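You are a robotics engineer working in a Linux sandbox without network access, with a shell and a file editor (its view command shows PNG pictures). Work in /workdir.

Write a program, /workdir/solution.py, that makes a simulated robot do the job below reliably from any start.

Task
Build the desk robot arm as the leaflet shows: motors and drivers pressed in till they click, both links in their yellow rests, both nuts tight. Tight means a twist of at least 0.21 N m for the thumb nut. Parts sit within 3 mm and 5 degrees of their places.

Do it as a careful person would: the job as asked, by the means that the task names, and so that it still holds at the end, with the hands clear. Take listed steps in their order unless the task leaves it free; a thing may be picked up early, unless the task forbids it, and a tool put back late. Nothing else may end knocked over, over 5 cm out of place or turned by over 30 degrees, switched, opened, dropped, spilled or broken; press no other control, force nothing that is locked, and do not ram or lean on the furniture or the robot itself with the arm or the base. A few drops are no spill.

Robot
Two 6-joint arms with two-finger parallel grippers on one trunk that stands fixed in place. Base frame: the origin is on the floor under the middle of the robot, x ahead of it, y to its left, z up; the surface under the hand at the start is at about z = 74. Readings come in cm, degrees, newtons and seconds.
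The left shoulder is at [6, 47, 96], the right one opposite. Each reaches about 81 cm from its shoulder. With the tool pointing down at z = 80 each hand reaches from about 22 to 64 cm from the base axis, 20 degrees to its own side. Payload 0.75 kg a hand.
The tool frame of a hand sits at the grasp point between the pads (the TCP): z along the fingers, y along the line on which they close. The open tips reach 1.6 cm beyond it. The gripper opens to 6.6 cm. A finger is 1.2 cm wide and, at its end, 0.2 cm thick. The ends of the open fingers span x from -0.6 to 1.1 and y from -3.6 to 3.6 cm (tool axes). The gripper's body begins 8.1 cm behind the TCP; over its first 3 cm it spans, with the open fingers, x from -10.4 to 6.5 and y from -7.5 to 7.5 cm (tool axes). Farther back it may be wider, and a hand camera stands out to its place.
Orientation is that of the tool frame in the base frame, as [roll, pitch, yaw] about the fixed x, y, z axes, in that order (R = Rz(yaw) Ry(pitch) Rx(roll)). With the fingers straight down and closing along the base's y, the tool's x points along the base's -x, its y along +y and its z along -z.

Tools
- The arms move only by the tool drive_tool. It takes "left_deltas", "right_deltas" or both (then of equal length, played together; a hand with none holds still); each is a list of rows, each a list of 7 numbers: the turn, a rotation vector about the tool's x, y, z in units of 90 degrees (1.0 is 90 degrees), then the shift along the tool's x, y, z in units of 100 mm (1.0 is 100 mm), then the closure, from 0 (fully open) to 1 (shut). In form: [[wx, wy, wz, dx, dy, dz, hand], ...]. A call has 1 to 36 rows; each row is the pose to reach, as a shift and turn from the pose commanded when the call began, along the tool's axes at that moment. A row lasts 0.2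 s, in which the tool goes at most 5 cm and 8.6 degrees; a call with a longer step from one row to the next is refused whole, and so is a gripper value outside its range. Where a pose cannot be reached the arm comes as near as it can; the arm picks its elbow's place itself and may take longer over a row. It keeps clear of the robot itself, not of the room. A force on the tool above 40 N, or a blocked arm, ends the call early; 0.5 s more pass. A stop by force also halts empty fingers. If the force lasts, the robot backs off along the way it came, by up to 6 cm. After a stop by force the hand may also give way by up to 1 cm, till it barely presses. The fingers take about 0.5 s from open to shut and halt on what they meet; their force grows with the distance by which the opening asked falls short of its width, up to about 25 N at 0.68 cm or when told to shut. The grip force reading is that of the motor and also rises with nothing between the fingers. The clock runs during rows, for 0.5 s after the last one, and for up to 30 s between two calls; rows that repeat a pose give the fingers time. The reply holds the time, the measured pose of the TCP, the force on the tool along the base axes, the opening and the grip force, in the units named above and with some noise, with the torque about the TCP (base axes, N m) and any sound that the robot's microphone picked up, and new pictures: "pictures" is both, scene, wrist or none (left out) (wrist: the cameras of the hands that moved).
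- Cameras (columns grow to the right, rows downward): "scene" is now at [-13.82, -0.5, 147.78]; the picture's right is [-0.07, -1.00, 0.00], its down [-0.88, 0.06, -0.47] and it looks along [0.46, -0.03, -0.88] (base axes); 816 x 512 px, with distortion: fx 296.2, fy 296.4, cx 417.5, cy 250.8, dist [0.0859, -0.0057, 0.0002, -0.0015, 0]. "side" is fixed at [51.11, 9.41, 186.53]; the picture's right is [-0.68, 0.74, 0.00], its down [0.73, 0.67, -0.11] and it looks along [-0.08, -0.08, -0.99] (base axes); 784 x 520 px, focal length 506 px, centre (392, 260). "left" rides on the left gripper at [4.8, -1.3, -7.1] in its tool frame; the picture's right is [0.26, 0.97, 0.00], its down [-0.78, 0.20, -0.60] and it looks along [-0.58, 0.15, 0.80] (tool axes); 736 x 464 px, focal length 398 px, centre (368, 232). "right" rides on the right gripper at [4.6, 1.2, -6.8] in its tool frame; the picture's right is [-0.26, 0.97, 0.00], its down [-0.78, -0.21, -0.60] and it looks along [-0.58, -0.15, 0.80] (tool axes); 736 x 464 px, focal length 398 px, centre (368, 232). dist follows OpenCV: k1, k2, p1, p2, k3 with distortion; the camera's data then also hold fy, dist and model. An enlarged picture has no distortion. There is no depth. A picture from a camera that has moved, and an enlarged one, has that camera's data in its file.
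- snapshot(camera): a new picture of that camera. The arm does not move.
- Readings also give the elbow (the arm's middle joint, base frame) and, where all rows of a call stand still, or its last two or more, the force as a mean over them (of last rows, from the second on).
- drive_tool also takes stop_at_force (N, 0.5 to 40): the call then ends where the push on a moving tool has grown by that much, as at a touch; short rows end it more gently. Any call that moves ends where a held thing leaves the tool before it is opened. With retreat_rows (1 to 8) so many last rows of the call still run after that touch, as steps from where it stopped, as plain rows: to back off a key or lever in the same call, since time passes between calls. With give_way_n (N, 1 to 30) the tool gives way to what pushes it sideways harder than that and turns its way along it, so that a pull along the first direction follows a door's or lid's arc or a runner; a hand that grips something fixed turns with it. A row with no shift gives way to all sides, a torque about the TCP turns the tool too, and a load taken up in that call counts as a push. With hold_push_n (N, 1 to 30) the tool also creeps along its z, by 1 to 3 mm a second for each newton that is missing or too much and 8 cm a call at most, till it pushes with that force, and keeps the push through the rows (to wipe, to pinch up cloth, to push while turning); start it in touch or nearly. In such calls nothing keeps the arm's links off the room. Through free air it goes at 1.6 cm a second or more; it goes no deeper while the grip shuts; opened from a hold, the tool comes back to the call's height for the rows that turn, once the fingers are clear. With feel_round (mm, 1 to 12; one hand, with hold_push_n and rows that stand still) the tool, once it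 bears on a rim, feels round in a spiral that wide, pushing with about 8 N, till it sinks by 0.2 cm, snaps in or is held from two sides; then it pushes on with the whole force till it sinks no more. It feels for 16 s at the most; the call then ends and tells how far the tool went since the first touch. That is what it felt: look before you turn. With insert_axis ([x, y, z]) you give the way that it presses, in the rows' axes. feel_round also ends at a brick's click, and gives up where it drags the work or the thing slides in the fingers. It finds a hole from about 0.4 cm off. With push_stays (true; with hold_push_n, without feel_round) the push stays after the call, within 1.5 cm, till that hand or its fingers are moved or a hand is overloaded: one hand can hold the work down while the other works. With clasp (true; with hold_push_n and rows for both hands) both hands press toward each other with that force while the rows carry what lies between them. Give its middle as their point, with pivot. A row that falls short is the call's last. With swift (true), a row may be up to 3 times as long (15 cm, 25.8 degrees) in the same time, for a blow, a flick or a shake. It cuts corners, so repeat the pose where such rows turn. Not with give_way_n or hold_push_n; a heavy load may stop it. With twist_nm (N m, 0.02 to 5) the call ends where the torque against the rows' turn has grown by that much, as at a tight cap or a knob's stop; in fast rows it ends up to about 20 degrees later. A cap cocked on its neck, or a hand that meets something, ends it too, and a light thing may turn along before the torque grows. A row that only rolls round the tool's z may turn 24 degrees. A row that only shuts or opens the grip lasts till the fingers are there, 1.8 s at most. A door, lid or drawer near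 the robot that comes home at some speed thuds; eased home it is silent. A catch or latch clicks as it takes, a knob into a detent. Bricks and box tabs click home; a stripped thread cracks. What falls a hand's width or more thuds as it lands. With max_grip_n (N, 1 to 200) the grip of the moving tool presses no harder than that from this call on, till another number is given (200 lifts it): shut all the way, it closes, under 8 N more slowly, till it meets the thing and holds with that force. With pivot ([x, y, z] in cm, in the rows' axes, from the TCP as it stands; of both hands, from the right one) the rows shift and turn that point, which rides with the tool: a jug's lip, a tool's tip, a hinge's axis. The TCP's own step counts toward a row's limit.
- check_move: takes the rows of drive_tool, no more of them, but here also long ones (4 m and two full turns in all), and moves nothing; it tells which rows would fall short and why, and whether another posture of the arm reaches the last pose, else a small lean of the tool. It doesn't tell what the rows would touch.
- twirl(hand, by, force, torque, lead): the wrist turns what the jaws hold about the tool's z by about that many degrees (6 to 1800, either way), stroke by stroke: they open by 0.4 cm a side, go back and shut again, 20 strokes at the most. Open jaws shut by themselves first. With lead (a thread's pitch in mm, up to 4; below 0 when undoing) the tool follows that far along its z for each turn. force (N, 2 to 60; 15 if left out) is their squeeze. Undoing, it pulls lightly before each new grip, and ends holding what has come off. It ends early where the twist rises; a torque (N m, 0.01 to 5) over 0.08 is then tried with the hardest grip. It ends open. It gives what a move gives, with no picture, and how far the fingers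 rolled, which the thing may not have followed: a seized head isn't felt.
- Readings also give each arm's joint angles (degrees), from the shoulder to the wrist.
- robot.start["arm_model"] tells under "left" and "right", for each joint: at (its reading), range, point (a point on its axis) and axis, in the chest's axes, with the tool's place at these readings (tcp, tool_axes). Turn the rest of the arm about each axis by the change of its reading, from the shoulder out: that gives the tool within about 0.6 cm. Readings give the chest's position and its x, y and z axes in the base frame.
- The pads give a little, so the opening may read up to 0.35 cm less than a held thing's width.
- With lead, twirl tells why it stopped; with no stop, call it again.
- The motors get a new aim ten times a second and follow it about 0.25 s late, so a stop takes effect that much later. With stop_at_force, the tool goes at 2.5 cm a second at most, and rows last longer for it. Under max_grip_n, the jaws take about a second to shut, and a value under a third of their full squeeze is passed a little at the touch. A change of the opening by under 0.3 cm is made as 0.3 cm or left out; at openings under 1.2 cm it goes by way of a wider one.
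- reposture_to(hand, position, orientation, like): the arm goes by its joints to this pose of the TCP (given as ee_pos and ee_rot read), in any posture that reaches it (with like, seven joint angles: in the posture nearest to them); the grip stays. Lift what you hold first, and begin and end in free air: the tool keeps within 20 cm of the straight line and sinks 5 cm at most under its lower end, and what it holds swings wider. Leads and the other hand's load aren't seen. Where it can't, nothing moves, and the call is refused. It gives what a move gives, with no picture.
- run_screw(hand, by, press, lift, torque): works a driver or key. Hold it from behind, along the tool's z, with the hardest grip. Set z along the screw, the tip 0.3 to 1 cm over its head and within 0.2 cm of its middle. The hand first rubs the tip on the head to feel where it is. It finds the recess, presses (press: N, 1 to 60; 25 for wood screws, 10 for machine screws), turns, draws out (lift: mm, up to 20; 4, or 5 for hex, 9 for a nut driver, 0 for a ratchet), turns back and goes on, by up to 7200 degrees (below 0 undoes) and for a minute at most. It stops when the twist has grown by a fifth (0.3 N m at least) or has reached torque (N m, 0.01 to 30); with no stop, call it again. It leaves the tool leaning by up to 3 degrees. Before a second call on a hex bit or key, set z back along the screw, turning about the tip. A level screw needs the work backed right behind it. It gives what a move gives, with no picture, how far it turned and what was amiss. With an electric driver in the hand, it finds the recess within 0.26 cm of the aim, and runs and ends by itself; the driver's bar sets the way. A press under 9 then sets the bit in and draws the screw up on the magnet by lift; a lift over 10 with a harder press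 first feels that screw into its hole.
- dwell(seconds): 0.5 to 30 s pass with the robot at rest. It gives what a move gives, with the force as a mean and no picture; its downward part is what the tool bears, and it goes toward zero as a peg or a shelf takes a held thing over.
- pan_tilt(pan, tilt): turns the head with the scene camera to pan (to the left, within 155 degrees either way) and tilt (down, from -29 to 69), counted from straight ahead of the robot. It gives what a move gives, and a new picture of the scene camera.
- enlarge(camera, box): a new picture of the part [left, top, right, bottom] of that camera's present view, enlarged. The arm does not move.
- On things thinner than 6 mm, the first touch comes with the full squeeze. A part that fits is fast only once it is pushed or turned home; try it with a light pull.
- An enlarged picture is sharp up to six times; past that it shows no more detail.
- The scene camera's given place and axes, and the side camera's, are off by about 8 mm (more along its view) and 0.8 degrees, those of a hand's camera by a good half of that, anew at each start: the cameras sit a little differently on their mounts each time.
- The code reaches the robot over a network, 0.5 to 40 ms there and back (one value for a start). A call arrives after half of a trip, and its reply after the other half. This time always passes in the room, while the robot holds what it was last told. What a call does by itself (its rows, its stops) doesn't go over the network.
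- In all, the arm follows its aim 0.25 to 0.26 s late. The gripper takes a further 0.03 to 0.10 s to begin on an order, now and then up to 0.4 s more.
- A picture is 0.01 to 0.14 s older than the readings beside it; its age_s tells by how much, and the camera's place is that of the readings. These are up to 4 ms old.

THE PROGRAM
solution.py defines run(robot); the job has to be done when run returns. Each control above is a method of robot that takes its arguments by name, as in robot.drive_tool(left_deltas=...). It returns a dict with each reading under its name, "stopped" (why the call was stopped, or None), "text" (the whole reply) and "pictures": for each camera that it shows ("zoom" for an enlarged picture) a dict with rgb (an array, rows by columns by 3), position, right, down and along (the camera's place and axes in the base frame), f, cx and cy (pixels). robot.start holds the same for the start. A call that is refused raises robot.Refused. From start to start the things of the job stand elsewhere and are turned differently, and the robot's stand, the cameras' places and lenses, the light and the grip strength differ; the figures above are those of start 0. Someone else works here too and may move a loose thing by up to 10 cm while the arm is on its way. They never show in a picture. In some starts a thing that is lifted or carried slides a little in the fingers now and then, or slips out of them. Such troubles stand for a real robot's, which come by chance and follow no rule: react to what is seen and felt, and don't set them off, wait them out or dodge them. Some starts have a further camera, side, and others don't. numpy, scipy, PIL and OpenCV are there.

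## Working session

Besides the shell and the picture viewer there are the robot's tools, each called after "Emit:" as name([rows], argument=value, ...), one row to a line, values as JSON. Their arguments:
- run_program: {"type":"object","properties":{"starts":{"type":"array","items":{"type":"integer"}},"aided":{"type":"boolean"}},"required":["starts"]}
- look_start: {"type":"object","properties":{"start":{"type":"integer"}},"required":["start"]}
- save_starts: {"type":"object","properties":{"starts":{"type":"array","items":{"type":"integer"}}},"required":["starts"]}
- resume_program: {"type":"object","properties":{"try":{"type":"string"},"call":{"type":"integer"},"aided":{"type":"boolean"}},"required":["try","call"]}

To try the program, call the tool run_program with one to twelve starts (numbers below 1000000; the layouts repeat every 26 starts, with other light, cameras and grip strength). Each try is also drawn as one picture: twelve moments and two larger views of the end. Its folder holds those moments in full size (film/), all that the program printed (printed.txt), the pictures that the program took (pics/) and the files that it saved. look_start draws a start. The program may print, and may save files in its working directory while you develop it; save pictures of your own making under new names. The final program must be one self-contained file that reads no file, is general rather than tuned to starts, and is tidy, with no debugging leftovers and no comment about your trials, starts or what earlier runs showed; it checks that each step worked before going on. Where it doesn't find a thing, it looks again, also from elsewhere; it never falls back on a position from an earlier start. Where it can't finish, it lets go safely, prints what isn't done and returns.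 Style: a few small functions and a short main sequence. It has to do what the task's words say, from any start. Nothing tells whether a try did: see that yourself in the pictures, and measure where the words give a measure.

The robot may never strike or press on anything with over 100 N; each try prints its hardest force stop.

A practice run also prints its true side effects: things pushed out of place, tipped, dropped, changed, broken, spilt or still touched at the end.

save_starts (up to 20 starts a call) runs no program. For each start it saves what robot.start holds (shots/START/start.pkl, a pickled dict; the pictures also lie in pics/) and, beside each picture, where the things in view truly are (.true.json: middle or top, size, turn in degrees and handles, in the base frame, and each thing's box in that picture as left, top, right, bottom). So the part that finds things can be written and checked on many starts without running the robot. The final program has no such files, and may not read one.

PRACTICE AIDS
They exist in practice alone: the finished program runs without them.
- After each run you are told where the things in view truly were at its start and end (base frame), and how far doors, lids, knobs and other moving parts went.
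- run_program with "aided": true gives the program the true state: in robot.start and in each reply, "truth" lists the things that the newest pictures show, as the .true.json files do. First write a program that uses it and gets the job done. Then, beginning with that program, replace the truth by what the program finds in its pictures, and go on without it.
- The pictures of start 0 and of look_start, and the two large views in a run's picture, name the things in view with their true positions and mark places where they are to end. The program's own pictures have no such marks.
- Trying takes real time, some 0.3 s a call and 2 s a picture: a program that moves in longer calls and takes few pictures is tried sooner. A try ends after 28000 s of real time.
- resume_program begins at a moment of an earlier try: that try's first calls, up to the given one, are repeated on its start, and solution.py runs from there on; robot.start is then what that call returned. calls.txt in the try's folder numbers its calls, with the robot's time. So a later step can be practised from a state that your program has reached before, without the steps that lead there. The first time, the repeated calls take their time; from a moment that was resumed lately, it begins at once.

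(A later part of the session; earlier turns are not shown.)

```bash
cd /workdir; cat src/f_find.py src/g_plan.py src/h_bench.py
```

```text
# ---------------------------------------------------------------- finding things on the table

def overview(robot):
    """The whole table as one sharp view, put together from enlarged pieces of the head camera's picture."""
    whole = robot.pan_tilt(pan=0, tilt=49)["pictures"]["scene"]
    rgb, focal, centre = np.zeros((900, 2100, 3), np.uint8), 1150, np.array([1050, 420])
    half = whole["f"] * np.array([0.35, 0.22])
    for aim in ((-0.5, -0.13), (0.5, -0.13), (0, -0.13), (-0.6, 0.17), (0.6, 0.17), (0, 0.17)):
        middle = np.clip(whole["f"] * np.array(aim) + (whole["cx"], whole["cy"]), half, whole["rgb"].shape[1::-1] - half)
        piece = robot.enlarge(camera="scene", box=[*map(int, middle - half), *map(int, middle + half)])["pictures"]["zoom"]
        scale = focal / piece["f"]
        shift = centre - scale * np.array([piece["cx"], piece["cy"]]) + (scale - 1) / 2
        cv2.warpAffine(piece["rgb"], np.c_[scale * np.eye(2), shift], (2100, 900), rgb, cv2.INTER_CUBIC, cv2.BORDER_TRANSPARENT)
    return View({"rgb": rgb, "f": focal, "cx": centre[0], "cy": centre[1]}, camera_pose(piece))


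def read_table(view):
    """The view's colours relative to the bare table's, and the outline of the table in the view."""
    small = cv2.resize(view.rgb, None, fx=0.1, fy=0.1, interpolation=cv2.INTER_AREA)
    v, u = np.mgrid[-1:1:small.shape[0] * 1j, -1:1:small.shape[1] * 1j]
    terms = np.dstack([u ** i * v ** j for i in range(3) for j in range(3 - i)])
    middle = (abs(u) < 0.45) & (abs(v - 0.15) < 0.3)
    plain = np.median(small[middle], axis=0)
    for _ in range(8):
        labels = cv2.connectedComponents((abs(small / plain - 1).max(2) < 0.1).astype(np.uint8), connectivity=4)[1]
        bare = labels == 1 + np.bincount(labels[middle], minlength=2)[1:].argmax()
        plain = np.maximum(terms @ np.linalg.lstsq(terms[bare], small[bare], rcond=None)[0], 40).astype(np.float32)
    colours = cv2.cvtColor(view.smooth / cv2.resize(plain, view.mask.shape[::-1]), cv2.COLOR_RGB2HSV)
    colours[..., 0] = (colours[..., 0] + 30) % 360 - 30
    return colours, cv2.convexHull(np.argwhere(bare)[:, ::-1] * 10 + 5)[:, 0]


def on_table(view, pixels):
    rays = np.c_[(pixels - view.centre) / view.focal, np.ones(len(pixels))] @ view.camera[:3, :3].T
    return view.camera[:3, 3] + rays * (TABLE - view.camera[2, 3]) / rays[:, 2:]


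def scatter(corners, n, evenness):
    return np.random.default_rng(0).dirichlet(np.full(len(corners), evenness), n) @ corners


def likely_places(view, shade, kind):
    """Poses on the table in which the thing would fill a patch of its colour, with their scores."""
    body = max(kind.shape.lumps, key=lambda lump: np.ptp(lump[:, :2], axis=0).sum())
    middle, extent = body.mean(0) * [1, 1, 0], np.ptp(body[:, :2], axis=0)
    inside, rim, step = scatter(body - middle, 60, 2 / len(body)), Shape(), 0.3 + extent.max() / 50
    rim.loop(rect(*(extent + 4 * step), 0), 2 * step)
    spots = np.mgrid[18:86:step, -72:72:step, TABLE:TABLE + 1].reshape(3, -1).T
    spots = spots[sample(cv2.blur(shade, (21, 21)), view.project(spots + body[:, 2].mean() * UP))[:, 0] > 0.12]
    places = []
    for yaw in np.arange(-kind.period / 2, kind.period / 2, min(kind.period / 3, 15, 100 / extent.max())) if len(spots) else ():
        T = pose(yaw=yaw)
        front = rim.edges[apply(T, rim.edges[:, 3:6])[:, 1] < 0.3, :3]
        filled, spilt = (sample(shade, view.project(spots[:, None] + apply(T, p))).mean((1, 2)) for p in (inside, front))
        match = filled - 0.6 * spilt
        for _ in range(3):
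            best = spots[match.argmax()]
            places.append((match.max(), pose(best) @ T @ pose(-middle)))
            match = match * (np.linalg.norm(spots - best, axis=1) > 0.7 * extent.max())
    return sorted(places, key=lambda place: -place[0])[:24]


def search(view, colours, outline, kind, hints=()):
    """The pose of the likeliest thing of this kind on the uncovered part of the table, or None."""
    shade = np.any([cv2.inRange(colours, *span) for span in kind.colours], axis=0) & (view.mask == 0)
    places = likely_places(view, cv2.blur(shade * cv2.fillConvexPoly(np.zeros(shade.shape, np.float32), outline, 1), (5, 5)), kind)
    places = [(match, *slide(view, kind.shape, T, 14)) for match, T in places + [(0.9, T) for T in hints] if match > 0.3]
    spread = (1, 1, 1, 0.8, 0.8, 8) if kind.name == "base" else (1, 1, 0.1, 0.3, 0.3, 8)
    fits = [(match, refine([view], kind.shape, T, spread, level(T), (8, 5, 3, 2, 2)))
            for match, _, T in sorted(places, key=lambda place: -place[0] - 2 * place[1])[:8]]
    fits = [(match / 2 + fit.share, fit.pose) for match, fit in fits if match > 0.45 and fit.share > 0.55]
    return max(fits, key=lambda found: found[0], default=(0, None))[1]
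# ---------------------------------------------------------------- planning

class Terrain:
    """The heights of all that stands on the table, widened by four margins."""

    MARGINS = (0.2, 0.4, 0.8, 2.4)

    def __init__(self, shape):
        heights = np.full((500, 800), TABLE, np.float32)
        for lump in sorted(shape.lumps, key=lambda lump: lump[:, 2].max()):
            cv2.fillConvexPoly(heights, cv2.convexHull(self.cells(lump)[:, ::-1].copy()), float(lump[:, 2].max()))
        discs = [cv2.getStructuringElement(cv2.MORPH_ELLIPSE, (round(10 * margin) + 1,) * 2) for margin in self.MARGINS]
        self.maps = np.array([cv2.dilate(heights, disc) + 0.6 * margin for disc, margin in zip(discs, self.MARGINS)])

    def cells(self, points):
        return np.clip(5 * points[:, :2] + (0.5, 400.5), 0, (499, 799)).astype(np.int32)

    def gaps(self, points, margins=3):
        row, column = self.cells(points).T
        return points[:, 2] - self.maps[np.minimum(margins, 3), row, column]


def outposts(shape, n=90):
    """Points on the corners, edges and faces of a shape."""
    return np.vstack([np.r_[lump, scatter(lump, n, 1.2 / len(lump))] for lump in shape.lumps])


@cache
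def hand_points(opening):
    """Points on the hand, and for each the number of the margin that it has to keep."""
    points = np.r_[outposts(fingers(opening)), outposts(hand_body())]
    return points, np.digitize(-points[:, 2], (1.0, 5.9))


def forearm_points(arm, T):
    q = arm.inverse(T)
    wrist, back = T[:3, 3] - arm.hand * T[:3, 2], -(turn(UP, q[0]) @ turn(Y, q[1] + q[2]))[:, 2]
    return wrist + np.arange(0, 24, 1.5)[:, None] * back - 3.5 * UP


def grasp_of(grip, lean):
    """The tool's pose in the frame of the thing that it holds."""
    return grip.frame @ upright(UP * 0.5 * abs(np.sin(lean * RAD)), 0, lean) @ pose((-0.3, 0, -1.62))


BACK = pose((0, 0, -5))
Hold = namedtuple("Hold", "cost arm grip lean pose")


def holds(terrain, arm, kind, T, spare, rise=1.5, spin=0):
    """All ways in which the arm can hold the thing at T, open by spare, back away, and raise or spin it."""
    for grip in kind.grips:
        points, margins = hand_points(min(grip.width + spare, 6.6))
        for lean, yaw in product(kind.leans, np.arange(0, 360, kind.period)):
            alike, grasp = T @ pose(yaw=yaw), grasp_of(grip, lean)
            tool = alike @ grasp
            if arm.leeway(tool) < 0:
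                continue
            near = [tool, tool @ pose((0, 0, -2))] + [alike @ pose(yaw=turned) @ grasp for turned in (-spin, spin) if spin]
            leeway = min(map(arm.leeway, near + [tool @ BACK, pose(UP * rise) @ tool]))
            if leeway < 0 or terrain.gaps(forearm_points(arm, tool)).min() < 0:
                continue
            if all(terrain.gaps(apply(P, points), margins).min() > 0 for P in near):
                crowding = np.clip(-terrain.gaps(apply(tool, points), margins + 1), 0, 1).sum()
                askew = abs(wrap(yaw_of(alike @ grip.frame) - bearing_to(arm, T[:3, 3])))
                strain = max(8 - leeway, 0) + max(45 - arm.inverse(tool)[2], 0) / 7
                yield Hold(abs(lean) / 4 + strain + min(crowding / 2, 12) + askew / 40 + 2 * (not grip.fine), arm, grip, lean, alike)


def cheapest(options):
    """The best of these holds for each arm, grip and lean."""
    ranked = sorted(options, key=lambda hold: -hold.cost)
    return {(hold.arm.side, id(hold.grip), hold.lean): hold for hold in ranked}


def pair(takes, gives):
    """The cost of the best way to take a thing and give it up in one and the same hold, and these two holds."""
    return min(((takes[key].cost + gives[key].cost, takes[key], gives[key]) for key in takes.keys() & gives.keys()),
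               key=lambda found: found[0], default=(np.inf, None, None))


def travel(arm, terrain, goal):
    """Go to the goal over all that lies between, no higher than needed."""
    points = hand_points(arm.opening)[0]
    if arm.load:
        points = np.r_[points, apply(arm.load.pose, outposts(arm.load.kind.shape))]
    path = [arm.tool] + arm.sweep(arm.tool, goal, 2.2 if arm.load else 3.0)
    needs = np.array([-terrain.gaps(np.r_[apply(T, points), forearm_points(arm, T)]).min() for T in path])
    apart = np.maximum(abs(np.arange(len(path))[:, None] - np.arange(len(path))) - 1, 0)
    lifts = np.maximum((needs - 1.2 * apart).max(1), 0)
    path = [arm.within_reach(pose(UP * lift) @ T) for T, lift in zip(path, lifts)]
    if lifts[0] > 0.1:
        arm.move(path[0])
    arm.follow(path[1:])
    if lifts[-1] > 0.1:
        arm.move(goal, 1.2)
# ---------------------------------------------------------------- what the robot knows

Thing = namedtuple("Thing", "kind pose")
Load = namedtuple("Load", "kind grip pose")
SEARCH_ORDER = (UPPER_LINK, FOREARM, BUSH, CUP, NUT, DRIVER, SMALL_GEAR, LARGE_GEAR, TALL_MOTOR, SHORT_MOTOR, BEARING)


class Bench:
    """The arms, the base with the parts built onto it (in its own frame), and the other things on the table."""

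    def __init__(self, robot):
        self.robot = robot
        self.arms = [Arm(robot, side) for side in ("left", "right")]
        self.base = self.eye = self.table = self.block_back = None
        self.built, self.things, self.bases, self.sightings = {}, [], [], []

    def seat(self, name):
        step = STEPS[name]
        return self.base @ self.built.get(step.parent, np.eye(4)) @ step.seat

    def lying(self, kind):
        return [thing for thing in self.things if thing.kind is kind]

    def assembly(self, root="base"):
        """The shape of all that is built, in the frame of root. Only root and what rides on it keep their edges."""
        back, riders = inv(self.built.get(root, np.eye(4))), {root}
        shape = Shape().join(BASE.shape, back, root == "base")
        for name, T in self.built.items():
            riders |= {name} if STEPS[name].parent in riders else set()
            shape.join(STEPS[name].kind.shape, back @ T, name in riders)
        return shape

    def terrain(self, without=()):
        shape = Shape().join(slab(18.5, 130, 9.5), pose((9.25, 0, TABLE)))
        if self.base is not None:
            shape.join(self.assembly(), self.base, edges=False)
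        for kind, T in self.things:
            if kind not in without:
                shape.join(kind.shape, T, edges=False)
        return Terrain(shape)

    def park(self, *arms):
        for arm in arms:
            side = np.sign(arm.shoulder[1])
            goal = upright((30, 52 * side, 104), 12 * side)
            if arm.miss(goal) > 5:
                travel(arm, self.terrain(), goal)

    def clear_for(self, arm):
        self.park(*(other for other in self.arms if other is not arm))

    def survey(self, trusted=False):
        """Find everything with the head camera. Where the base's pose is trusted, it corrects that camera's."""
        self.park(*self.arms)
        view = overview(self.robot)
        view.camera = view.camera if self.eye is None else self.eye
        colours, outline = read_table(view)
        seen = search(view, colours, outline, BASE._replace(shape=self.assembly()), [] if self.base is None else [self.base])
        if seen is None:
            raise Mishap("the base is not to be seen")
        self.base = self.base if trusted else view.lowered(seen)
        view.camera = self.base @ inv(seen) @ view.camera
        self.eye = view.camera if trusted else self.eye
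        self.table, self.things = on_table(view, outline)[:, :2].astype(np.float32), []
        self.find_missing(view, colours, outline)

    def find_missing(self, view, colours, outline):
        view.cover(self.assembly(), self.base, 3)
        for kind, T in self.things:
            view.cover(kind.shape, T, 3)
        wanted = [LEAFLET, BLOCK] + [step.kind for name, step in STEPS.items() if name not in self.built]
        for kind in (LEAFLET, BLOCK, *SEARCH_ORDER):
            for _ in range(sum(other is kind for other in wanted) - len(self.lying(kind))):
                T = search(view, colours, outline, kind)
                found = [] if T is None else [Thing(kind, T)]
                found += [Thing(ROD, T @ pose(0.4 * UP))] if found and kind is BLOCK and ROD in wanted else []
                for thing in found:
                    self.things.append(thing)
                    view.cover(thing.kind.shape, thing.pose, 3)
        note("survey", self.base[:2, 3], yaw_of(self.base), [k.name for k in SEARCH_ORDER + (LEAFLET, BLOCK) if len(self.lying(k)) < sum(w is k for w in wanted)])  # DBG

    def look_around(self, kind):
        """Search for a thing that the head does not see, with the hands' cameras and from several sides."""
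        for (spot, roll), arm in product((((60, 33), -35), ((55, 12), 0), ((45, 40), 50)), self.arms[::-1]):
            if not self.lying(kind):
                side = np.sign(arm.shoulder[1])
                self.clear_for(arm)
                travel(arm, self.terrain(), viewpoint(arm, np.array([spot[0], spot[1] * side, TABLE]), roll * side, 0, 32))
                view = arm.look()
                self.find_missing(view, *read_table(view))

    def sight(self, view, part="base"):
        """Correct the base's pose from a hand's view. Gives the pose in which that view shows a part on it."""
        shape = self.assembly()
        guesses = self.base, view.lowered(slide(view, shape, self.base, 24)[1])
        fit = max((refine([view], shape, level(T), (0.5, 0.5, 0.02, 0.1, 0.1, 2), reaches=(5, 3, 2, 2)) for T in guesses),
                  key=lambda fit: fit.share)
        note("  base", fit.share, fit.count, untwist(inv(level(self.base)) @ fit.pose)[:3])  # DBG
        if fit.share < 0.33:
            raise Mishap("the base is not where it was")
        self.base = fit.pose
        if part == "base":
            return self.base
        fit = refine([view], self.assembly(part), self.base @ self.built[part], (0.05, 0.05, 0.02, 0.1, 0.1, 0.5), reaches=(5, 3, 2, 2))
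        note("  part", part, fit.share, fit.count, untwist(inv(self.base @ self.built[part]) @ fit.pose) * [1, 1, 1, 57, 57, 57])  # DBG
        return fit.pose if fit.share > 0.35 else self.base @ self.built[part]
```

```bash
cd /workdir; cat src/i_hands.py
```

```text
# ---------------------------------------------------------------- taking and setting down

def take(bench, thing, hold):
    """Look at the thing on the way in, grip it and lift it clear."""
    arm, kind, grasp, T = hold.arm, thing.kind, grasp_of(hold.grip, hold.lean), hold.pose
    note("take", kind.name, arm.side, hold.lean, T[:2, 3])  # DBG
    bench.clear_for(arm)
    arm.grip(hold.grip.width + 2.2)
    travel(arm, bench.terrain(), T @ grasp @ BACK)
    for reach, onward in ((40, pose((0, 0, -2))), (16, np.eye(4))):
        view = arm.look()
        fit = refine([view], kind.shape, slide(view, kind.shape, T, reach)[1], (1, 1, 0.1, 0.4, 0.4, 8), level(T, hold.pose[2, 3]))
        note("  seen", fit.share, fit.count, untwist(inv(T) @ fit.pose) * [1, 1, 1, 57, 57, 57]); keep(view, kind.shape, fit.pose)  # DBG
        if fit.share < 0.45:
            raise Mishap(f"the {kind.name} is not where it was")
        T = level(fit.pose, fit.pose[2, 3])
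        arm.move(T @ grasp @ onward, 1.0)
    arm.settle(T @ grasp)
    arm.grip(0)
    if abs(arm.opening - hold.grip.width + 0.1) > 0.35:
        raise Mishap(f"the fingers did not close on the {kind.name} as they should")
    held = inv(arm.tool) @ T
    arm.load = Load(kind, hold.grip, pose(-Y * (held @ hold.grip.frame)[1, 3]) @ held)
    bench.things = [other for other in bench.things if other is not thing and not (kind is BLOCK and other.kind is ROD)]
    arm.move(pose(UP * clearing(kind)) @ arm.tool, 0.8)


def clearing(kind):
    """How far a thing has to rise to be free of what it stands in."""
    return 3.6 if kind is ROD else 1.2


def sight_load(arm):
    """Find how the held thing sits in the fingers. The view comes back with that thing covered."""
    kind, grip, held = arm.load
    view, shape = arm.look(), Shape().join(kind.shape, inv(grip.frame))
    guess = arm.tool @ held @ grip.frame
    starts = [slide(view, shape, guess @ pose(axes=turn(Y, tilt)), 30)[1] for tilt in (0, -6, 6, -13, 13, -21, 21, -30, 30)]
    fit = max((refine([view], shape, T, (0.3, 0.03, 0.2, 0.7, 10, 2), guess, (6, 4, 3, 2, 2)) for T in [guess] + starts),
              key=lambda fit: fit.share * np.sqrt(fit.count) / (1 + np.linalg.norm(untwist(inv(guess) @ fit.pose) * np.repeat([0.3, 1], 3))))
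    note("  load", fit.share, fit.count, untwist(inv(guess) @ fit.pose) * [1, 1, 1, 57, 57, 57]); keep(view, shape, fit.pose)  # DBG
    if fit.share > 0.4:
        arm.load = Load(kind, grip, inv(arm.tool) @ fit.pose @ inv(grip.frame))
    view.cover(kind.shape, arm.tool @ arm.load.pose)
    return view


def let_go(arm):
    """Ease off, open the fingers and back away. Gives the pose in which the thing was left."""
    arm.press(0)
    load, arm.load = arm.load, None
    T = arm.tool @ load.pose
    arm.grip(load.grip.width + 1.0)
    arm.move(arm.tool @ pose((0, 0, -2)), 0.7)
    arm.move(arm.tool @ pose((0, 0, -3)))
    return T


def set_down(bench, arm, T):
    kind = arm.load.kind
    travel(arm, bench.terrain(), pose(UP * (clearing(kind) + 0.3)) @ T @ inv(arm.load.pose))
    sight_load(arm)
    arm.move(pose(-0.15 * UP) @ T @ inv(arm.load.pose), 0.5, touching=True)
    bench.things.append(Thing(kind, level(let_go(arm), T[2, 3])))


def crowds(points, shape, T, gap):
    """Whether one of the points comes within gap of the shape."""
    local = apply(inv(T), points)
    return any(((local @ faces[:, :3].T + faces[:, 3]).max(1) < gap).any() for faces in shape.faces)


def free_poses(bench, terrain, kind, spot, swept):
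    """The poses, about this spot, in which the thing would lie on the table well away from all else."""
    points = outposts(kind.shape, 30)
    middle = (points.min(0) + points.max(0)) / 2 * [1, 1, 0]
    for yaw in np.arange(0, kind.period, 30):
        T = pose(spot, yaw) @ pose(-middle)
        around = apply(T, points + unit((points - middle) * [1, 1, 0])) * [1, 1, 0] + (TABLE + 1.5) * UP
        inside = min(cv2.pointPolygonTest(bench.table, tuple(map(float, p[:2])), True) for p in around[::4])
        if inside > 2 and terrain.gaps(around).min() > 0 and not crowds(swept, kind.shape, T, 3):
            yield T


def ways_to_take(terrain, arms, thing):
    return cheapest(hold for arm in arms for hold in holds(terrain, arm, thing.kind, thing.pose, 2.2, clearing(thing.kind)))


def plan_shift(bench, thing, onward=None, swept=np.zeros((0, 3))):
    """The cost and the two holds for moving the thing to a free spot: off the swept points, and handy for an onward hold."""
    terrain, best, tried = bench.terrain(without=[ROD] * (thing.kind is BLOCK)), (np.inf, None, None), 0
    takes = ways_to_take(terrain, bench.arms, thing)
    takers, givers = ({hold.arm for hold in options.values()} for options in (takes, onward or takes))

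    def remoteness(spot):
        return sum(max(min(np.linalg.norm((spot - arm.shoulder)[:2]) for arm in arms) - near, 0)
                   for arms, near in ((takers, 62 if thing.kind is BLOCK else 52), (givers, 52))) + 0.1 * np.linalg.norm(spot - thing.pose[:3, 3])

    for spot in sorted(np.mgrid[27:63:3, -57:58:3, TABLE:TABLE + 1].reshape(3, -1).T, key=remoteness) if takes else ():
        for T in free_poses(bench, terrain, thing.kind, spot, swept):
            cost, first, second = pair(takes, ways_to_take(terrain, takers, Thing(thing.kind, T)))
            if first:
                again = ways_to_take(terrain, givers, Thing(ROD, T @ pose(0.4 * UP)) if thing.kind is BLOCK else Thing(thing.kind, T))
                cost += pair(again, onward or again)[0] + 0.05 * np.linalg.norm(spot - thing.pose[:3, 3])
            best = min(best, (cost, first, second), key=lambda found: found[0])
            tried += min(30 / thing.kind.period, 1)
        if tried > (12 if best[1] else 80):
            break
    return best


def carry(bench, thing, hold, deliver):
    """Take the thing and deliver it. If that fails with the thing still in hand, it goes back where it was."""
    arm = hold.arm
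    try:
        take(bench, thing, hold)
        deliver()
    except Mishap:
        if arm.load and arm.opening > arm.load.grip.width - 0.7:
            set_down(bench, arm, hold.pose)
        raise


def shift(bench, thing, first, second):
    note("shift to", second.pose[:2, 3])  # DBG
    carry(bench, thing, first, lambda: set_down(bench, first.arm, second.pose))


# ---------------------------------------------------------------- drawing the base within reach

def drag_hold(bench, terrain, arm, handle, path):
    """The hold on a handle of the base that gets farthest along the path: how far, the grip, and the tool's pose on the base."""
    options = []
    for hold in holds(terrain, arm, handle[0], bench.base @ handle[1], 2.0):
        grasp = inv(bench.base) @ hold.pose @ grasp_of(hold.grip, hold.lean)
        reach = next((i for i, T in enumerate(path) if arm.leeway(T @ grasp) < 0), len(path))
        options.append((hold.cost + 2 * hold.grip.width - reach, reach, arm, hold.grip, grasp))
    return min(options, key=lambda option: option[0], default=(0, 0))[1:]


def plan_drag(bench, goal):
    """The base's path and the holds for it: one for each arm, or at first one alone on the end that is out of reach."""
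    terrain, path = bench.terrain(without=SEARCH_ORDER), bench.arms[0].line(bench.base, goal, 0.5)
    handles = sorted(HANDLES, key=lambda handle: -(bench.base @ handle[1])[1, 3])
    team = [drag_hold(bench, terrain, arm, handle, path) for arm, handle in zip(bench.arms, handles)]
    weak = int(team[1][0] < team[0][0])
    if team[weak][0] < min(4, len(path)):
        path = path[:16]
        team = [drag_hold(bench, terrain, bench.arms[1 - weak], handles[weak], path)]
    if team[0][0] == 0:
        raise Mishap("the base is out of reach")
    return path[:min(member[0] for member in team)], [member[1:] for member in team]


def swept_points(bench, path, team):
    points = np.vstack([np.mgrid[-15:15.1:1.5, -7:7.1:1.4, 1:2].reshape(3, -1).T]
                       + [apply(grasp @ back, hand_points(6)[0][::2]) for _, _, grasp in team for back in (np.eye(4), BACK)])
    return np.vstack([apply(T, points) for T in [bench.base, *path[::-3]]])


def drag(bench, path, team):
    for arm, grip, grasp in team:
        arm.grip(grip.width + 2.0)
        travel(arm, bench.terrain(), bench.base @ grasp @ BACK)
        bench.sight(arm.look())
        arm.move(bench.base @ grasp, 1.2)
        arm.settle(bench.base @ grasp)
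        arm.grip(0)
    arms = [member[0] for member in team]
    for first in range(0, len(path), 16):
        plans = [arm.rows([pose(-0.2 * UP) @ T @ grasp for T in path[first:first + 16]]) for arm, _, grasp in team]
        n = max(len(rows) for rows, _ in plans)
        deltas = {arm.side + "_deltas": rows + rows[-1:] * (n - len(rows)) for arm, (rows, _) in zip(arms, plans)}
        reply = bench.robot.drive_tool(**deltas, pictures="none")
        for arm, (_, aim) in zip(arms, plans):
            arm.read(reply)
            arm.slack, arm.lead = np.zeros((2, 6)) if reply["stopped"] else (arm.slack, aim - arm.joints)
        note("  drag", [(reply[a.side + "_wrist_force"], a.opening) for a in arms], reply["stopped"])  # DBG
        if reply["stopped"]:
            break
    arm, _, grasp = max(team, key=lambda member: member[0].opening - member[1].width)
    bench.base = level(arm.tool @ inv(grasp))
    for arm in arms:
        arm.press(0)
    for arm, grip, _ in team:
        arm.grip(grip.width + 2.0)
        arm.move(arm.tool @ BACK, 1.2)


def draw_near(bench):
    """Clear the way and draw the base to where both arms can work on it from above."""
    for _ in range(20):
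        goal = pose((max(36, bench.table[:, 0].min() + 8.5), -2, TABLE), 90 * np.sign(yaw_of(bench.base)))
        if np.linalg.norm(bench.base[:2, 3] - goal[:2, 3]) < 2 and abs(yaw_of(inv(goal) @ bench.base)) < 8:
            return
        path, team = plan_drag(bench, goal)
        swept = swept_points(bench, bench.arms[0].line(bench.base, goal, 0.5), team)
        in_way = [thing for thing in bench.things if thing.kind in SEARCH_ORDER and crowds(swept, thing.kind.shape, thing.pose, 1.5)]
        for thing in in_way:
            cost, first, second = plan_shift(bench, thing, swept=swept)
            if first:
                shift(bench, thing, first, second)
                break
        else:
            note("drag", len(path), [(a.side, g.width) for a, g, _ in team], len(in_way))  # DBG
            bench.park(*bench.arms)
            drag(bench, path, team)
            bench.survey()
    raise Mishap("the base does not come near")
```

```bash
cd /workdir; cat src/j_build.py; cat exp/common.py exp/main.py dev/build.py dev/ed.py dev/t_sim.py
```

```text
# ---------------------------------------------------------------- putting parts in

# Where to aim, try after try, in steps of 1.1 mm: along the camera's view, in which it judges least well, and across it.
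HOPS = ((0, 0), (1, 0), (-1, 0), (0, 1), (0, -1), (0, 0), (2, 0), (-2, 0), (1, 1), (-1, -1), (1, -1), (-1, 1))


def offset(arm, T):
    """Where the held part is, counted from T."""
    return (arm.tool @ arm.load.pose)[:3, 3] - T[:3, 3]


def hold_over(arm, T, height, pace=0.7, **options):
    arm.move(pose(UP * height) @ T @ inv(arm.load.pose), pace, **options)


def land(arm, T, entry):
    """Steer the held part softly down past the height of its seat's entry. Whether it has gone in."""
    hold_over(arm, T, entry + 1.0)
    hold_over(arm, T, entry + 0.6)
    arm.lead_through([np.r_[0, arm.PLAY[1], 0, arm.lead[3:]]])
    aim = offset(arm, T)[2]
    for _ in range(14):
        held, (*aside, height) = arm.tool @ arm.load.pose, offset(arm, T)
        note("    land", aim - entry, offset(arm, T) - UP * entry, arm.reply[arm.side + "_wrist_force"][2])  # DBG
        if height < entry - 0.27 or height > aim + (0.25 if arm.reply[arm.side + "_wrist_force"][2] > 6 else 0.55):
            break
        aim = aim - 0.2 if np.hypot(*aside) < 0.06 or aim < entry + 0.1 else max(aim - 0.15, entry + 0.2)
        arm.nudge(held[:3, 3], [*(-0.6 * np.array(aside)), min(aim - height, 0)], wrap(yaw_of(T) - yaw_of(held)))
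    return offset(arm, T)[2] < entry - 0.2 and np.linalg.norm(offset(arm, T)[:2]) < 0.4


def thread(arm, T):
    """Slide the held part down to T, jiggling it where it catches. Whether it got there."""
    aim, jiggles = offset(arm, T)[2], 0
    for _ in range(36):
        height = offset(arm, T)[2]
        if height < 0.25:
            return True
        if height > aim + 0.5:
            if jiggles == 3:
                break
            arm.press(10, 4, 4)
            arm.press(0)
            note("    jiggled", offset(arm, T), wrap(yaw_of(T) - yaw_of(arm.tool @ arm.load.pose)))  # DBG
            aim = offset(arm, T)[2]
            jiggles = jiggles + 1 if aim < height - 0.1 else 3
        aim = aim - 0.45
        hold_over(arm, T, aim, 0.4, touching=True)
        note("    low", aim, offset(arm, T), arm.reply[arm.side + "_wrist_force"])  # DBG
    return False


def mesh(arm, T):
    """The large gear's hexagon cannot be seen: try it tooth by tooth. Whether it went down."""
    for turned in (0, 15, 30, -15) * 2:
        if offset(arm, T)[2] < 1:
            arm.press(0)
            hold_over(arm, pose(offset(arm, T) * [1, 1, 0]) @ T, 1.4, touching=True)
        T = pose(T[:3, 3], yaw_of(T) + turned)
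        hold_over(arm, T, 1.4, touching=True)
        if thread(arm, T):
            return True
        T = T @ pose(yaw=-turned)
    return False


def press_home(arm, clicks):
    for force in (14, 22, 30, 35) if clicks else (12, 20):
        if not (clicks and arm.clicked):
            arm.press(force)
            note("    pressed", force, arm.tool[2, 3], arm.reply[arm.side + "_wrist_force"], heard(arm))  # DBG
    arm.press(0)


def screw(arm):
    """Run the nut down in strokes of the wrist and tighten it, in two grips. Whether it is tight."""
    load, seated, tight = arm.load, False, 0
    for _ in range(16):
        if not seated:
            arm.press(7)
        for parts in (2, 1):
            if not seated:
                arm.roll((135 - arm.joints[5]) / parts, twist_nm=0.15)
                seated = bool(arm.reply["stopped"])
        arm.press(0)
        note("    stroke", arm.joints[5], arm.tool[:3, 3], arm.opening, seated)  # DBG
        if seated:
            twists = sorted(arm.roll(2) for _ in range(7))
            note("    twists", twists)  # DBG
            seated, tight = twists[-2] > 0.16, tight + (twists[-2] > 0.25)
            arm.press(0)
        if tight == 2:
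            break
        arm.load = None
        arm.grip(load.grip.width + 1.0)
        for parts in (2, 1):
            arm.roll((max(arm.joints[5] - (20 if seated else 290), -150) - arm.joints[5]) / parts)
        arm.load = load
        arm.grip(0)
    return tight > 0


def in_place(T, seat):
    error = inv(seat) @ T
    note("  PLACE", error[:3, 3], lean_of(error))  # DBG
    return np.linalg.norm(error[:3, 3]) < 0.3 and lean_of(error) < 5


def put_in(bench, name, arm, T, alike):
    """One try at putting the held part in at T. Whether it is home."""
    step, arm.clicked = STEPS[name], False
    if not land(arm, T, step.entry):
        return False
    if step.kind is NUT:
        if not screw(arm):
            print(f"Not done: the {name} does not feel tight.")
        return True
    if step.entry > 1 and not (mesh if step.kind is LARGE_GEAR else thread)(arm, T):
        return False
    clicks = step.kind in (DRIVER, TALL_MOTOR, SHORT_MOTOR)
    press_home(arm, clicks)
    note("  KIN", offset(arm, T))  # DBG
    seat = bench.sight(sight_load(arm), step.parent) @ step.seat
    placed = in_place(arm.tool @ arm.load.pose, seat)
    return arm.clicked if clicks else placed


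def check_part(bench, name, arm):
    """Look whether the part has stayed in its seat."""
    view = arm.look()
    bench.sight(view)
    T = bench.base @ bench.built[name]
    fit = refine([view], bench.assembly(name), T, (0.15, 0.15, 0.2, 1.5, 1.5, 3), reaches=(8, 6, 4, 3, 2, 2))
    note("  CHECK", name, fit.share, fit.count, untwist(inv(T) @ fit.pose) * [1, 1, 1, 57, 57, 57]); keep(view, bench.assembly(name), fit.pose)  # DBG


def insert(bench, name, hold):
    """Bring the held part over its seat, line it up by sight and put it in."""
    arm, step = hold.arm, STEPS[name]
    alike, T = level(inv(bench.seat(name)) @ hold.pose, 0), hold.pose
    travel(arm, bench.terrain(), pose(UP * (step.entry + 1.3)) @ T @ inv(arm.load.pose))
    for hop in HOPS:
        T = bench.sight(sight_load(arm), step.parent) @ step.seat @ alike
        if lean_of(grasp_of(hold.grip, hold.lean) @ arm.load.pose) > 14:
            raise Mishap(f"the {name} has swung round in the fingers")
        ahead = unit((arm.tool @ arm.mount)[:3, 2] * [1, 1, 0])
        note("  HOP", name, arm.side, hold.lean, hop, arm.joints[2])  # DBG
        if put_in(bench, name, arm, pose(0.11 * (hop[0] * ahead + hop[1] * np.cross(UP, ahead))) @ T, alike):
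            let_go(arm)
            bench.built[name] = bench.built.get(step.parent, np.eye(4)) @ step.seat
            return check_part(bench, name, arm)
        probe(bench, arm, name)  # DBG
        arm.press(0)
        hold_over(arm, T, step.entry + 1.3, touching=True)
    raise Mishap(f"the {name} does not go in")


# ---------------------------------------------------------------- the job

def ways_to_give(bench, name):
    step, terrain = STEPS[name], bench.terrain()
    kind = step.kind._replace(grips=[grip for grip in step.kind.grips if grip.fine], leans=(0,) if step.kind is NUT else step.kind.leans)
    return cheapest(hold._replace(cost=hold.cost + 2 * max(abs(hold.lean) - 16, 0)) for arm in bench.arms
                    for hold in holds(terrain, arm, kind, bench.seat(name), 1.0, step.entry + 1.3, 30 * (step.kind is LARGE_GEAR)))


def move_block(bench, onward=None):
    """Set the block with the rod aside, away from all other things, and remember the way back."""
    if not bench.lying(BLOCK):
        raise Mishap("the block is not to be seen")
    block = bench.lying(BLOCK)[0]
    swept = np.vstack([ring(r, TABLE + 1, 12, thing.pose[:2, 3]) for thing in bench.things for r in (4, 9)])
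    cost, first, second = plan_shift(bench, block, onward, swept)
    if not first:
        raise Mishap("there is no way to move the block")
    bench.block_back = bench.block_back or first
    shift(bench, block, first, second)
    bench.survey()


def put_block_back(bench):
    bench.look_around(BLOCK)
    for block in bench.lying(BLOCK):
        home = bench.block_back
        takes = ways_to_take(bench.terrain(), [home.arm], block)
        cost, first, second = pair(takes, cheapest([home]))
        if not first:
            raise Mishap("there is no way to put the block back")
        shift(bench, block, first, second)


def build_on(bench, name):
    """Fetch a part for this step, by way of a handier spot if need be, and put it in its seat."""
    kind = STEPS[name].kind
    for _ in range(5):
        bench.look_around(kind)
        terrain, gives = bench.terrain(), ways_to_give(bench, name)
        if not gives:
            raise Mishap(f"there is no way to the seat of the {name}")
        plans = [(*pair(ways_to_take(terrain, bench.arms, thing), gives), thing, True) for thing in bench.lying(kind)]
        if kind is not ROD and all(plan[0] > 24 for plan in plans):
            plans += [(*plan_shift(bench, thing, gives), thing, False) for thing in bench.lying(kind)]
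        cost, first, second, thing, direct = min(plans, key=lambda plan: plan[0], default=(np.inf, None, None, None, None))
        if first and direct:
            return carry(bench, thing, first, lambda: insert(bench, name, second))
        if first:
            shift(bench, thing, first, second)
        elif kind is ROD or not bench.block_back:
            move_block(bench, gives if kind is ROD else None)
        else:
            break
    raise Mishap(f"there is no way to fetch the {name}" if bench.lying(kind) else f"the {name} is not to be seen")


def get_ready(bench):
    bench.survey()
    calibrate(bench, FAR_VIEWS)


def free_hands(bench):
    for arm in bench.arms:
        arm.load = None
        if arm.closure == 1:
            arm.press(0)
            arm.grip(arm.opening + 1.5)
            arm.move(arm.tool @ BACK, 1.2, touching=True)


def persist(bench, work, *arguments):
    """Do the work; after a mishap, free the hands, look at everything anew and try again."""
    for attempt in range(5):
        try:
            if attempt:
                free_hands(bench)
                bench.survey()
            return work(bench, *arguments)
        except (Mishap, bench.robot.Refused) as mishap:
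            print("Trying again:", mishap)
    raise Mishap("too many tries")


def run(robot):
    bench = Bench(robot)
    try:
        persist(bench, get_ready)
        persist(bench, draw_near)
        persist(bench, calibrate, NEAR_VIEWS)
        for name in STEPS:
            persist(bench, build_on, name)
        if bench.block_back:
            persist(bench, put_block_back)
    except Mishap:
        print("Not done:", ", ".join(name for name in STEPS if name not in bench.built) or "putting the block back")
    with suppress(Mishap, robot.Refused):
        free_hands(bench)
        bench.park(*bench.arms)
import pickle, time, signal, os
def watchdog(seconds):
    def ring_(*a): raise SystemExit('WATCHDOG')
    signal.signal(signal.SIGALRM, ring_); signal.alarm(seconds)
watchdog(5400)
np.set_printoptions(precision=2, suppress=True, linewidth=200)
LOG = dict(calls=0, t=0, n=0)
def note(*a):
    with open('log.txt', 'a') as f:
        print('%d %.0f' % (LOG['calls'], LOG['t']), *('%.2f' % v if isinstance(v, float) else v for v in a), file=f)
def heard(arm):
    return '|'.join(l for l in arm.reply['text'].split('\n') if l.strip() and not l.startswith(('left_', 'right_', 't:', 'chest', 'head ', 'truth', 'stops so', 'stopped in')) and 'joints allow' not in l)[:400]
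def keep(view, shape, T):
    LOG['n'] += 1
    I = cv2.resize(np.clip(view.rgb, 0, 255).astype(np.uint8), None, fx=1.5, fy=1.5, interpolation=cv2.INTER_CUBIC)
    for p in view.outline(shape, T)[1]: cv2.circle(I, (int(p[0] * 1.5), int(p[1] * 1.5)), 1, (0, 255, 255), -1)
    cv2.imwrite('v%04d.jpg' % LOG['calls'], I[::-1, ::-1, ::-1])
class Spy:
    def __init__(s, robot): s.r = robot; s.start = robot.start; s.Refused = robot.Refused
    def __getattr__(s, name):
        def call(**k):
            out = getattr(s.r, name)(**k); LOG['calls'] += 1; LOG['t'] = out.get('t', LOG['t'])
            if out.get('stopped'): note('   STOP', name, out['stopped'].split(';')[0][:200])
            for l in out.get('text', '').split('\n'):
                if l.startswith('heard') or 'out of reach' in l: note('   !!', l[:200])
            return out
        return call
KINDS = {k.name: k for k in SEARCH_ORDER + (ROD, BLOCK, LEAFLET)}
def save_state(bench, tag):
    r = bench.robot.dwell(seconds=0.5)
    S = dict(calls=LOG['calls'], base=bench.base, eye=bench.eye, table=bench.table, built=bench.built,
             loose=[(k.name, T) for k, T in bench.things], bases=bench.bases,
             sightings=[(s.arm.side, s.joints, s.round, tuple(s.fit)) for s in bench.sightings],
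             block_back=bench.block_back and (bench.block_back.arm.side, bench.block_back.lean, bench.block_back.pose),
             arms=[{k: v for k, v in vars(a).items() if k not in ('robot', 'reply')} for a in bench.arms])
    pickle.dump(S, open('state_%s.pkl' % tag.replace(' ', '_'), 'wb')); note('=====', tag, 'cpu', time.process_time())
def find_state(robot):
    import glob
    best = []
    for p in sorted(p for p in glob.glob('/workdir/runs/*/state_*.pkl') if p.split('/')[3] > '026'):
        S = pickle.load(open(p, 'rb')); err = 0
        for d in S['arms']:
            a = Arm.__new__(Arm); a.clicked = False; vars(a).update(d); a.read(robot.start); err += abs(a.joints - d['joints']).sum()
        best.append((round(err, 1), -len(best), p))
    print('resume', min(best))
    return min(best)[2]
def load_state(robot, path):
    S = pickle.load(open(path, 'rb')); bench = Bench.__new__(Bench); LOG['calls'] = S['calls']
    bench.robot = robot; bench.arms = []
    for k in ('base', 'eye', 'table', 'built', 'bases'): setattr(bench, k, S[k])
    bench.things = [Thing(KINDS[n], T) for n, T in S['loose']]
    for d in S['arms']:
        a = Arm.__new__(Arm); a.clicked = False; vars(a).update(d); a.robot = robot; a.read(robot.start); bench.arms.append(a)
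    A = {a.side: a for a in bench.arms}; b = S['block_back']
    bench.sightings = [Sighting(A[s], j, r, Fit(*f)) for s, j, r, f in S['sightings']]
    bench.block_back = b and Hold(0, A[b[0]], BLOCK.grips[0], b[1], b[2])
    return bench
def probe(bench, arm, name):
    old = arm.load, bench.base; k = offset(arm, bench.seat(name)); seat = bench.seat(name)
    try: seat = bench.sight(sight_load(arm), STEPS[name].parent) @ STEPS[name].seat
    except Mishap: pass
    note('  PROBE', name, arm.side, 'kin', k, 'seen', offset(arm, seat), 'tilt', lean_of(arm.tool @ arm.load.pose), 'ahead', (arm.tool @ arm.mount)[:2, 2])
    arm.load, bench.base = old
LAST = '@LAST@'
def run(robot):
    robot = Spy(robot)
    try:
        if robot.start['t'] > 1:
            bench = load_state(robot, find_state(robot))
        else:
            bench = Bench(robot); persist(bench, get_ready); save_state(bench, 'ready')
            pickle.dump(dict(base=bench.base, table=bench.table, loose=[(k.name, T) for k, T in bench.things]), open('layout.pkl', 'wb'))
        if len(bench.bases) < 2:
            persist(bench, draw_near); save_state(bench, 'near'); persist(bench, calibrate, NEAR_VIEWS)
        for name in STEPS:
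            if name in bench.built: continue
            save_state(bench, name)
            persist(bench, build_on, name)
            if name == LAST: break
        else:
            save_state(bench, 'end')
            if bench.block_back: persist(bench, put_block_back)
    except Mishap as trouble:
        print("Stopped:", trouble); note('Stopped', trouble)
    with suppress(Mishap, robot.Refused):
        free_hands(bench)
        bench.park(*bench.arms)
    print('built', len(bench.built), 'cpu %.0f' % time.process_time())
"""build.py            final program;  build.py EXP [LAST] [RESUME pickle]  experiment"""
import sys,glob,re
parts=[open(f).read().strip('\n') for f in sorted(glob.glob('/workdir/src/*.py'))]
text='\n\n\n'.join(parts)+'\n'
if len(sys.argv)>1:
    text=text.replace('\ndef run(robot)','\ndef run_final(robot)').replace('print("Trying again:", mishap)','print("again:", mishap); note("AGAIN", mishap)')
    text+='\n\n'.join(open(f'/workdir/exp/{n}.py').read() for n in ('common',sys.argv[1]))
    a=sys.argv[2:]+['','']; text=text.replace('@LAST@',a[0]).replace('@RESUME@',a[1])
else:
    text=''.join(l for l in text.splitlines(True) if '# DBG' not in l)
open('/workdir/solution.py','w').write(text)
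def sub(f,a,b):
    f='/workdir/'+f if '/' in f else __import__('glob').glob('/workdir/src/%s_*.py'%f)[0]
    s=open(f).read(); assert s.count(a)==1,(f,s.count(a),a); open(f,'w').write(s.replace(a,b))
def cut(f,start,end,new):
    f='/workdir/'+f if '/' in f else __import__('glob').glob('/workdir/src/%s_*.py'%f)[0]
    s=open(f).read(); i=s.index(start); j=s.index(end,i+1) if end else len(s); open(f,'w').write(s[:i]+new+s[j:])
"""plan all steps offline on surveyed layouts"""
exec(open('/workdir/dev/lib.py').read())
KINDS = {k.name: k for k in SEARCH_ORDER + (LEAFLET,BLOCK,ROD)}
OUT=[]
def shift(bench,thing,first,second):
    OUT.append('[%s>%.0f,%.0f %s%d]'%(thing.kind.name[:7],*second.pose[:2,3],first.arm.side[0],first.lean))
    had=bench.lying(ROD)
    bench.things=[o for o in bench.things if o is not thing and not (thing.kind is BLOCK and o.kind is ROD)]+[Thing(thing.kind,second.pose)]
    if thing.kind is BLOCK and had: bench.things.append(Thing(ROD,second.pose@pose(.4*UP)))
def drag(bench,path,team): bench.base=path[-1]; OUT.append('drag%d'%len(team))
def carry(bench,thing,first,deliver):
    bench.things=[o for o in bench.things if o is not thing]; deliver()
def insert(bench,name,hold):
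    st=STEPS[name]; bench.built[name]=bench.built.get(st.parent,np.eye(4))@st.seat
    OUT.append('%s%d'%(hold.arm.side[0],hold.lean))
Bench.survey=lambda s,**k:None; Bench.park=lambda s,*a:None; Bench.look_around=lambda s,k:None
Arm.find_mount=lambda s,p:inv(s.tool)@camera_pose(p)
for s in map(int,sys.argv[1:]):
    OUT.clear(); t0=time.time(); S=pickle.load(open(sorted(glob.glob(f'/workdir/runs/*_start{s}/layout.pkl'))[-1],'rb'))
    B=Bench(Fake(s)); B.base=S['base']; B.table=S['table']; B.things=[Thing(KINDS[n],T) for n,T in S['loose']+S.get('fixed',[])]
    if not B.lying(SHORT_MOTOR):
        t=[t for f in glob.glob(f'shots/{s}/pics/*.true.json') for t in json.load(open(f))['things'] if t['name']=='short motor'][0]
        B.things.append(Thing(SHORT_MOTOR,pose((*t['centre'][:2],74),t['yaw'])))
    try:
        draw_near(B)
        for name in STEPS: build_on(B,name)
        if B.block_back: put_block_back(B)
    except Mishap as m: OUT.append('FAIL '+str(m))
    print(s,' '.join(OUT),'%.0fs'%(time.time()-t0),flush=True)
```

```bash
cd /workdir; ls runs | tail -20; grep -n -E "stroke|twists|AGAIN" runs/027_start11/log.txt | head -70; cat dev/lib.py
```

```text
026_start11
026_start2
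026_start3
026_start4
026_start5
026_start6
026_start7
026_start8
026_start9
027_start10
027_start11
027_start12
027_start14
027_start18
027_start20
027_start24
027_start8
028_start11
028_start14
029_start11
52:196 291 AGAIN the cup is not where it was
241:435 482 AGAIN the cup does not go in
674:1055 1089     stroke 134.94 [33.97  6.   84.96] 2.58 False
675:1063 1103     stroke 134.56 [34.08  5.98 84.79] 2.58 False
676:1071 1117     stroke 135.04 [34.17  5.96 84.61] 2.58 False
677:1079 1131     stroke 135.41 [34.19  5.96 84.45] 2.59 False
678:1087 1145     stroke 135.11 [34.15  5.99 84.26] 2.59 False
679:1095 1159     stroke 135.21 [34.2   5.97 84.06] 2.59 False
680:1103 1173     stroke 135.37 [34.17  5.98 83.9 ] 2.59 False
682:1111 1187     stroke 126.00 [34.14  6.01 83.74] 2.59 True
683:1118 1194     twists [0.05, 0.06, 0.07, 0.08, 0.1, 0.1, 0.11]
685:1126 1205     stroke -78.63 [34.01  5.96 83.72] 2.59 True
686:1133 1212     twists [0.05, 0.06, 0.07, 0.07, 0.07, 0.08, 0.1]
688:1141 1221     stroke -108.99 [34.06  5.95 83.7 ] 2.58 True
689:1148 1228     twists [0.2, 0.23, 0.24, 0.24, 0.25, 0.27, 0.27]
690:1154 1234     stroke -128.84 [34.06  5.92 83.71] 2.60 True
691:1161 1240     twists [0.24, 0.25, 0.27, 0.29, 0.3, 0.32, 0.35]
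894:1475 1579 AGAIN the elbow small gear has swung round in the fingers
1031:1661 1762     stroke 134.97 [40.   -4.31 88.64] 2.58 False
1032:1669 1776     stroke 135.29 [40.   -4.4  88.54] 2.58 False
1033:1677 1789     stroke 135.27 [40.01 -4.34 88.59] 2.58 False
1034:1685 1803     stroke 135.02 [39.98 -4.31 88.53] 2.58 False
1035:1693 1816     stroke 135.36 [39.98 -4.29 88.47] 2.59 False
1036:1701 1830     stroke 135.10 [39.99 -4.36 88.36] 2.59 False
1037:1709 1843     stroke 134.90 [40.01 -4.36 88.17] 2.58 False
1038:1717 1857     stroke 134.80 [40.   -4.33 88.06] 2.59 False
1040:1725 1869     stroke 47.90 [39.95 -4.46 88.03] 2.58 True
1041:1732 1876     twists [0.05, 0.11, 0.21, 0.23, 0.32, 0.39, 0.41]
1042:1738 1882     stroke 26.17 [39.88 -4.55 87.86] 2.63 True
1043:1745 1889     twists [0.14, 0.22, 0.31, 0.33, 0.37, 0.37, 0.4]
1135:1859 1988 AGAIN the rod is not where it was
1139:1871 2001 AGAIN the rod is not where it was
1143:1883 2014 AGAIN the rod is not where it was
1147:1895 2027 AGAIN the rod is not where it was
1151:1907 2040 AGAIN the rod is not where it was
import glob,pickle,json,sys,os,time
for f in sorted(glob.glob('/workdir/src/*.py')): exec(compile(open(f).read(),f,'exec'))
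np.set_printoptions(precision=2,suppress=True,linewidth=200)
from PIL import Image
class Fake:
    def __init__(s,n): s.start=pickle.load(open(f'/workdir/shots/{n}/start.pkl','rb'))
def overlay(view,shape,T,k=3,crop=True,R=2,flip=True):
    pts,uv,n=view.outline(shape,T)
    I=cv2.resize(np.clip(view.rgb,0,255).astype(np.uint8),None,fx=k,fy=k,interpolation=cv2.INTER_CUBIC)
    if len(uv)==0: return I[:200,:200]
    off,f=view.nearest_edges(uv,n,R)
    for p,g in zip(uv,f&(abs(off)<1)): cv2.circle(I,(int(p[0]*k-.5),int(p[1]*k-.5)),1,(0,255,255) if g else (255,0,255),-1)
    if crop:
        m=8 if crop is True else crop
        a=np.maximum((uv.min(0)-m)*k,0).astype(int); b=((uv.max(0)+m)*k).astype(int); I=I[a[1]:b[1],a[0]:b[0]]
    return np.ascontiguousarray(I[::-1,::-1]) if flip else I
def tile(ims,cols=2,out='/tmp/m.png',size=None,labels=None):
    if size: ims=[cv2.resize(i,None,fx=min(size[0]/i.shape[1],size[1]/i.shape[0]),fy=min(size[0]/i.shape[1],size[1]/i.shape[0]),interpolation=cv2.INTER_AREA) for i in ims]
    w=max(i.shape[1] for i in ims); h=max(i.shape[0] for i in ims); M=np.zeros((h*((len(ims)+cols-1)//cols),w*cols,3),np.uint8)
    for k,i in enumerate(ims):
        M[k//cols*h:k//cols*h+i.shape[0],k%cols*w:k%cols*w+i.shape[1]]=i
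        if labels: cv2.putText(M,str(labels[k]),(k%cols*w+3,k//cols*h+14),0,0.45,(255,255,0),1)
    Image.fromarray(M).save(out)
def stitch0(tiles):
    f,size,c=1150,(2100,900),np.array([1050,420.])
    out=np.zeros((size[1],size[0],3),np.uint8)
    for t in tiles:
        k=f/t['f']; M=np.array([[k,0,c[0]-k*t['cx']+(k-1)/2],[0,k,c[1]-k*t['cy']+(k-1)/2]])
        cv2.warpAffine(np.asarray(t['rgb']),M,size,out,cv2.INTER_CUBIC,cv2.BORDER_TRANSPARENT)
    return View(dict(rgb=out,f=f,cx=c[0],cy=c[1]),camera_pose(tiles[0]))
def note(*a): pass
def keep(*a): pass
def load_pic(p):
    d=json.load(open(p[:-4]+'.json')); d['rgb']=np.asarray(Image.open(p).convert('RGB')); return d
def survey_view(run,k=0):
    return stitch0([load_pic(p) for p in sorted(glob.glob(f'/workdir/runs/{run}/pics/*_zoom.png'))[6*k:6*k+6]])
```

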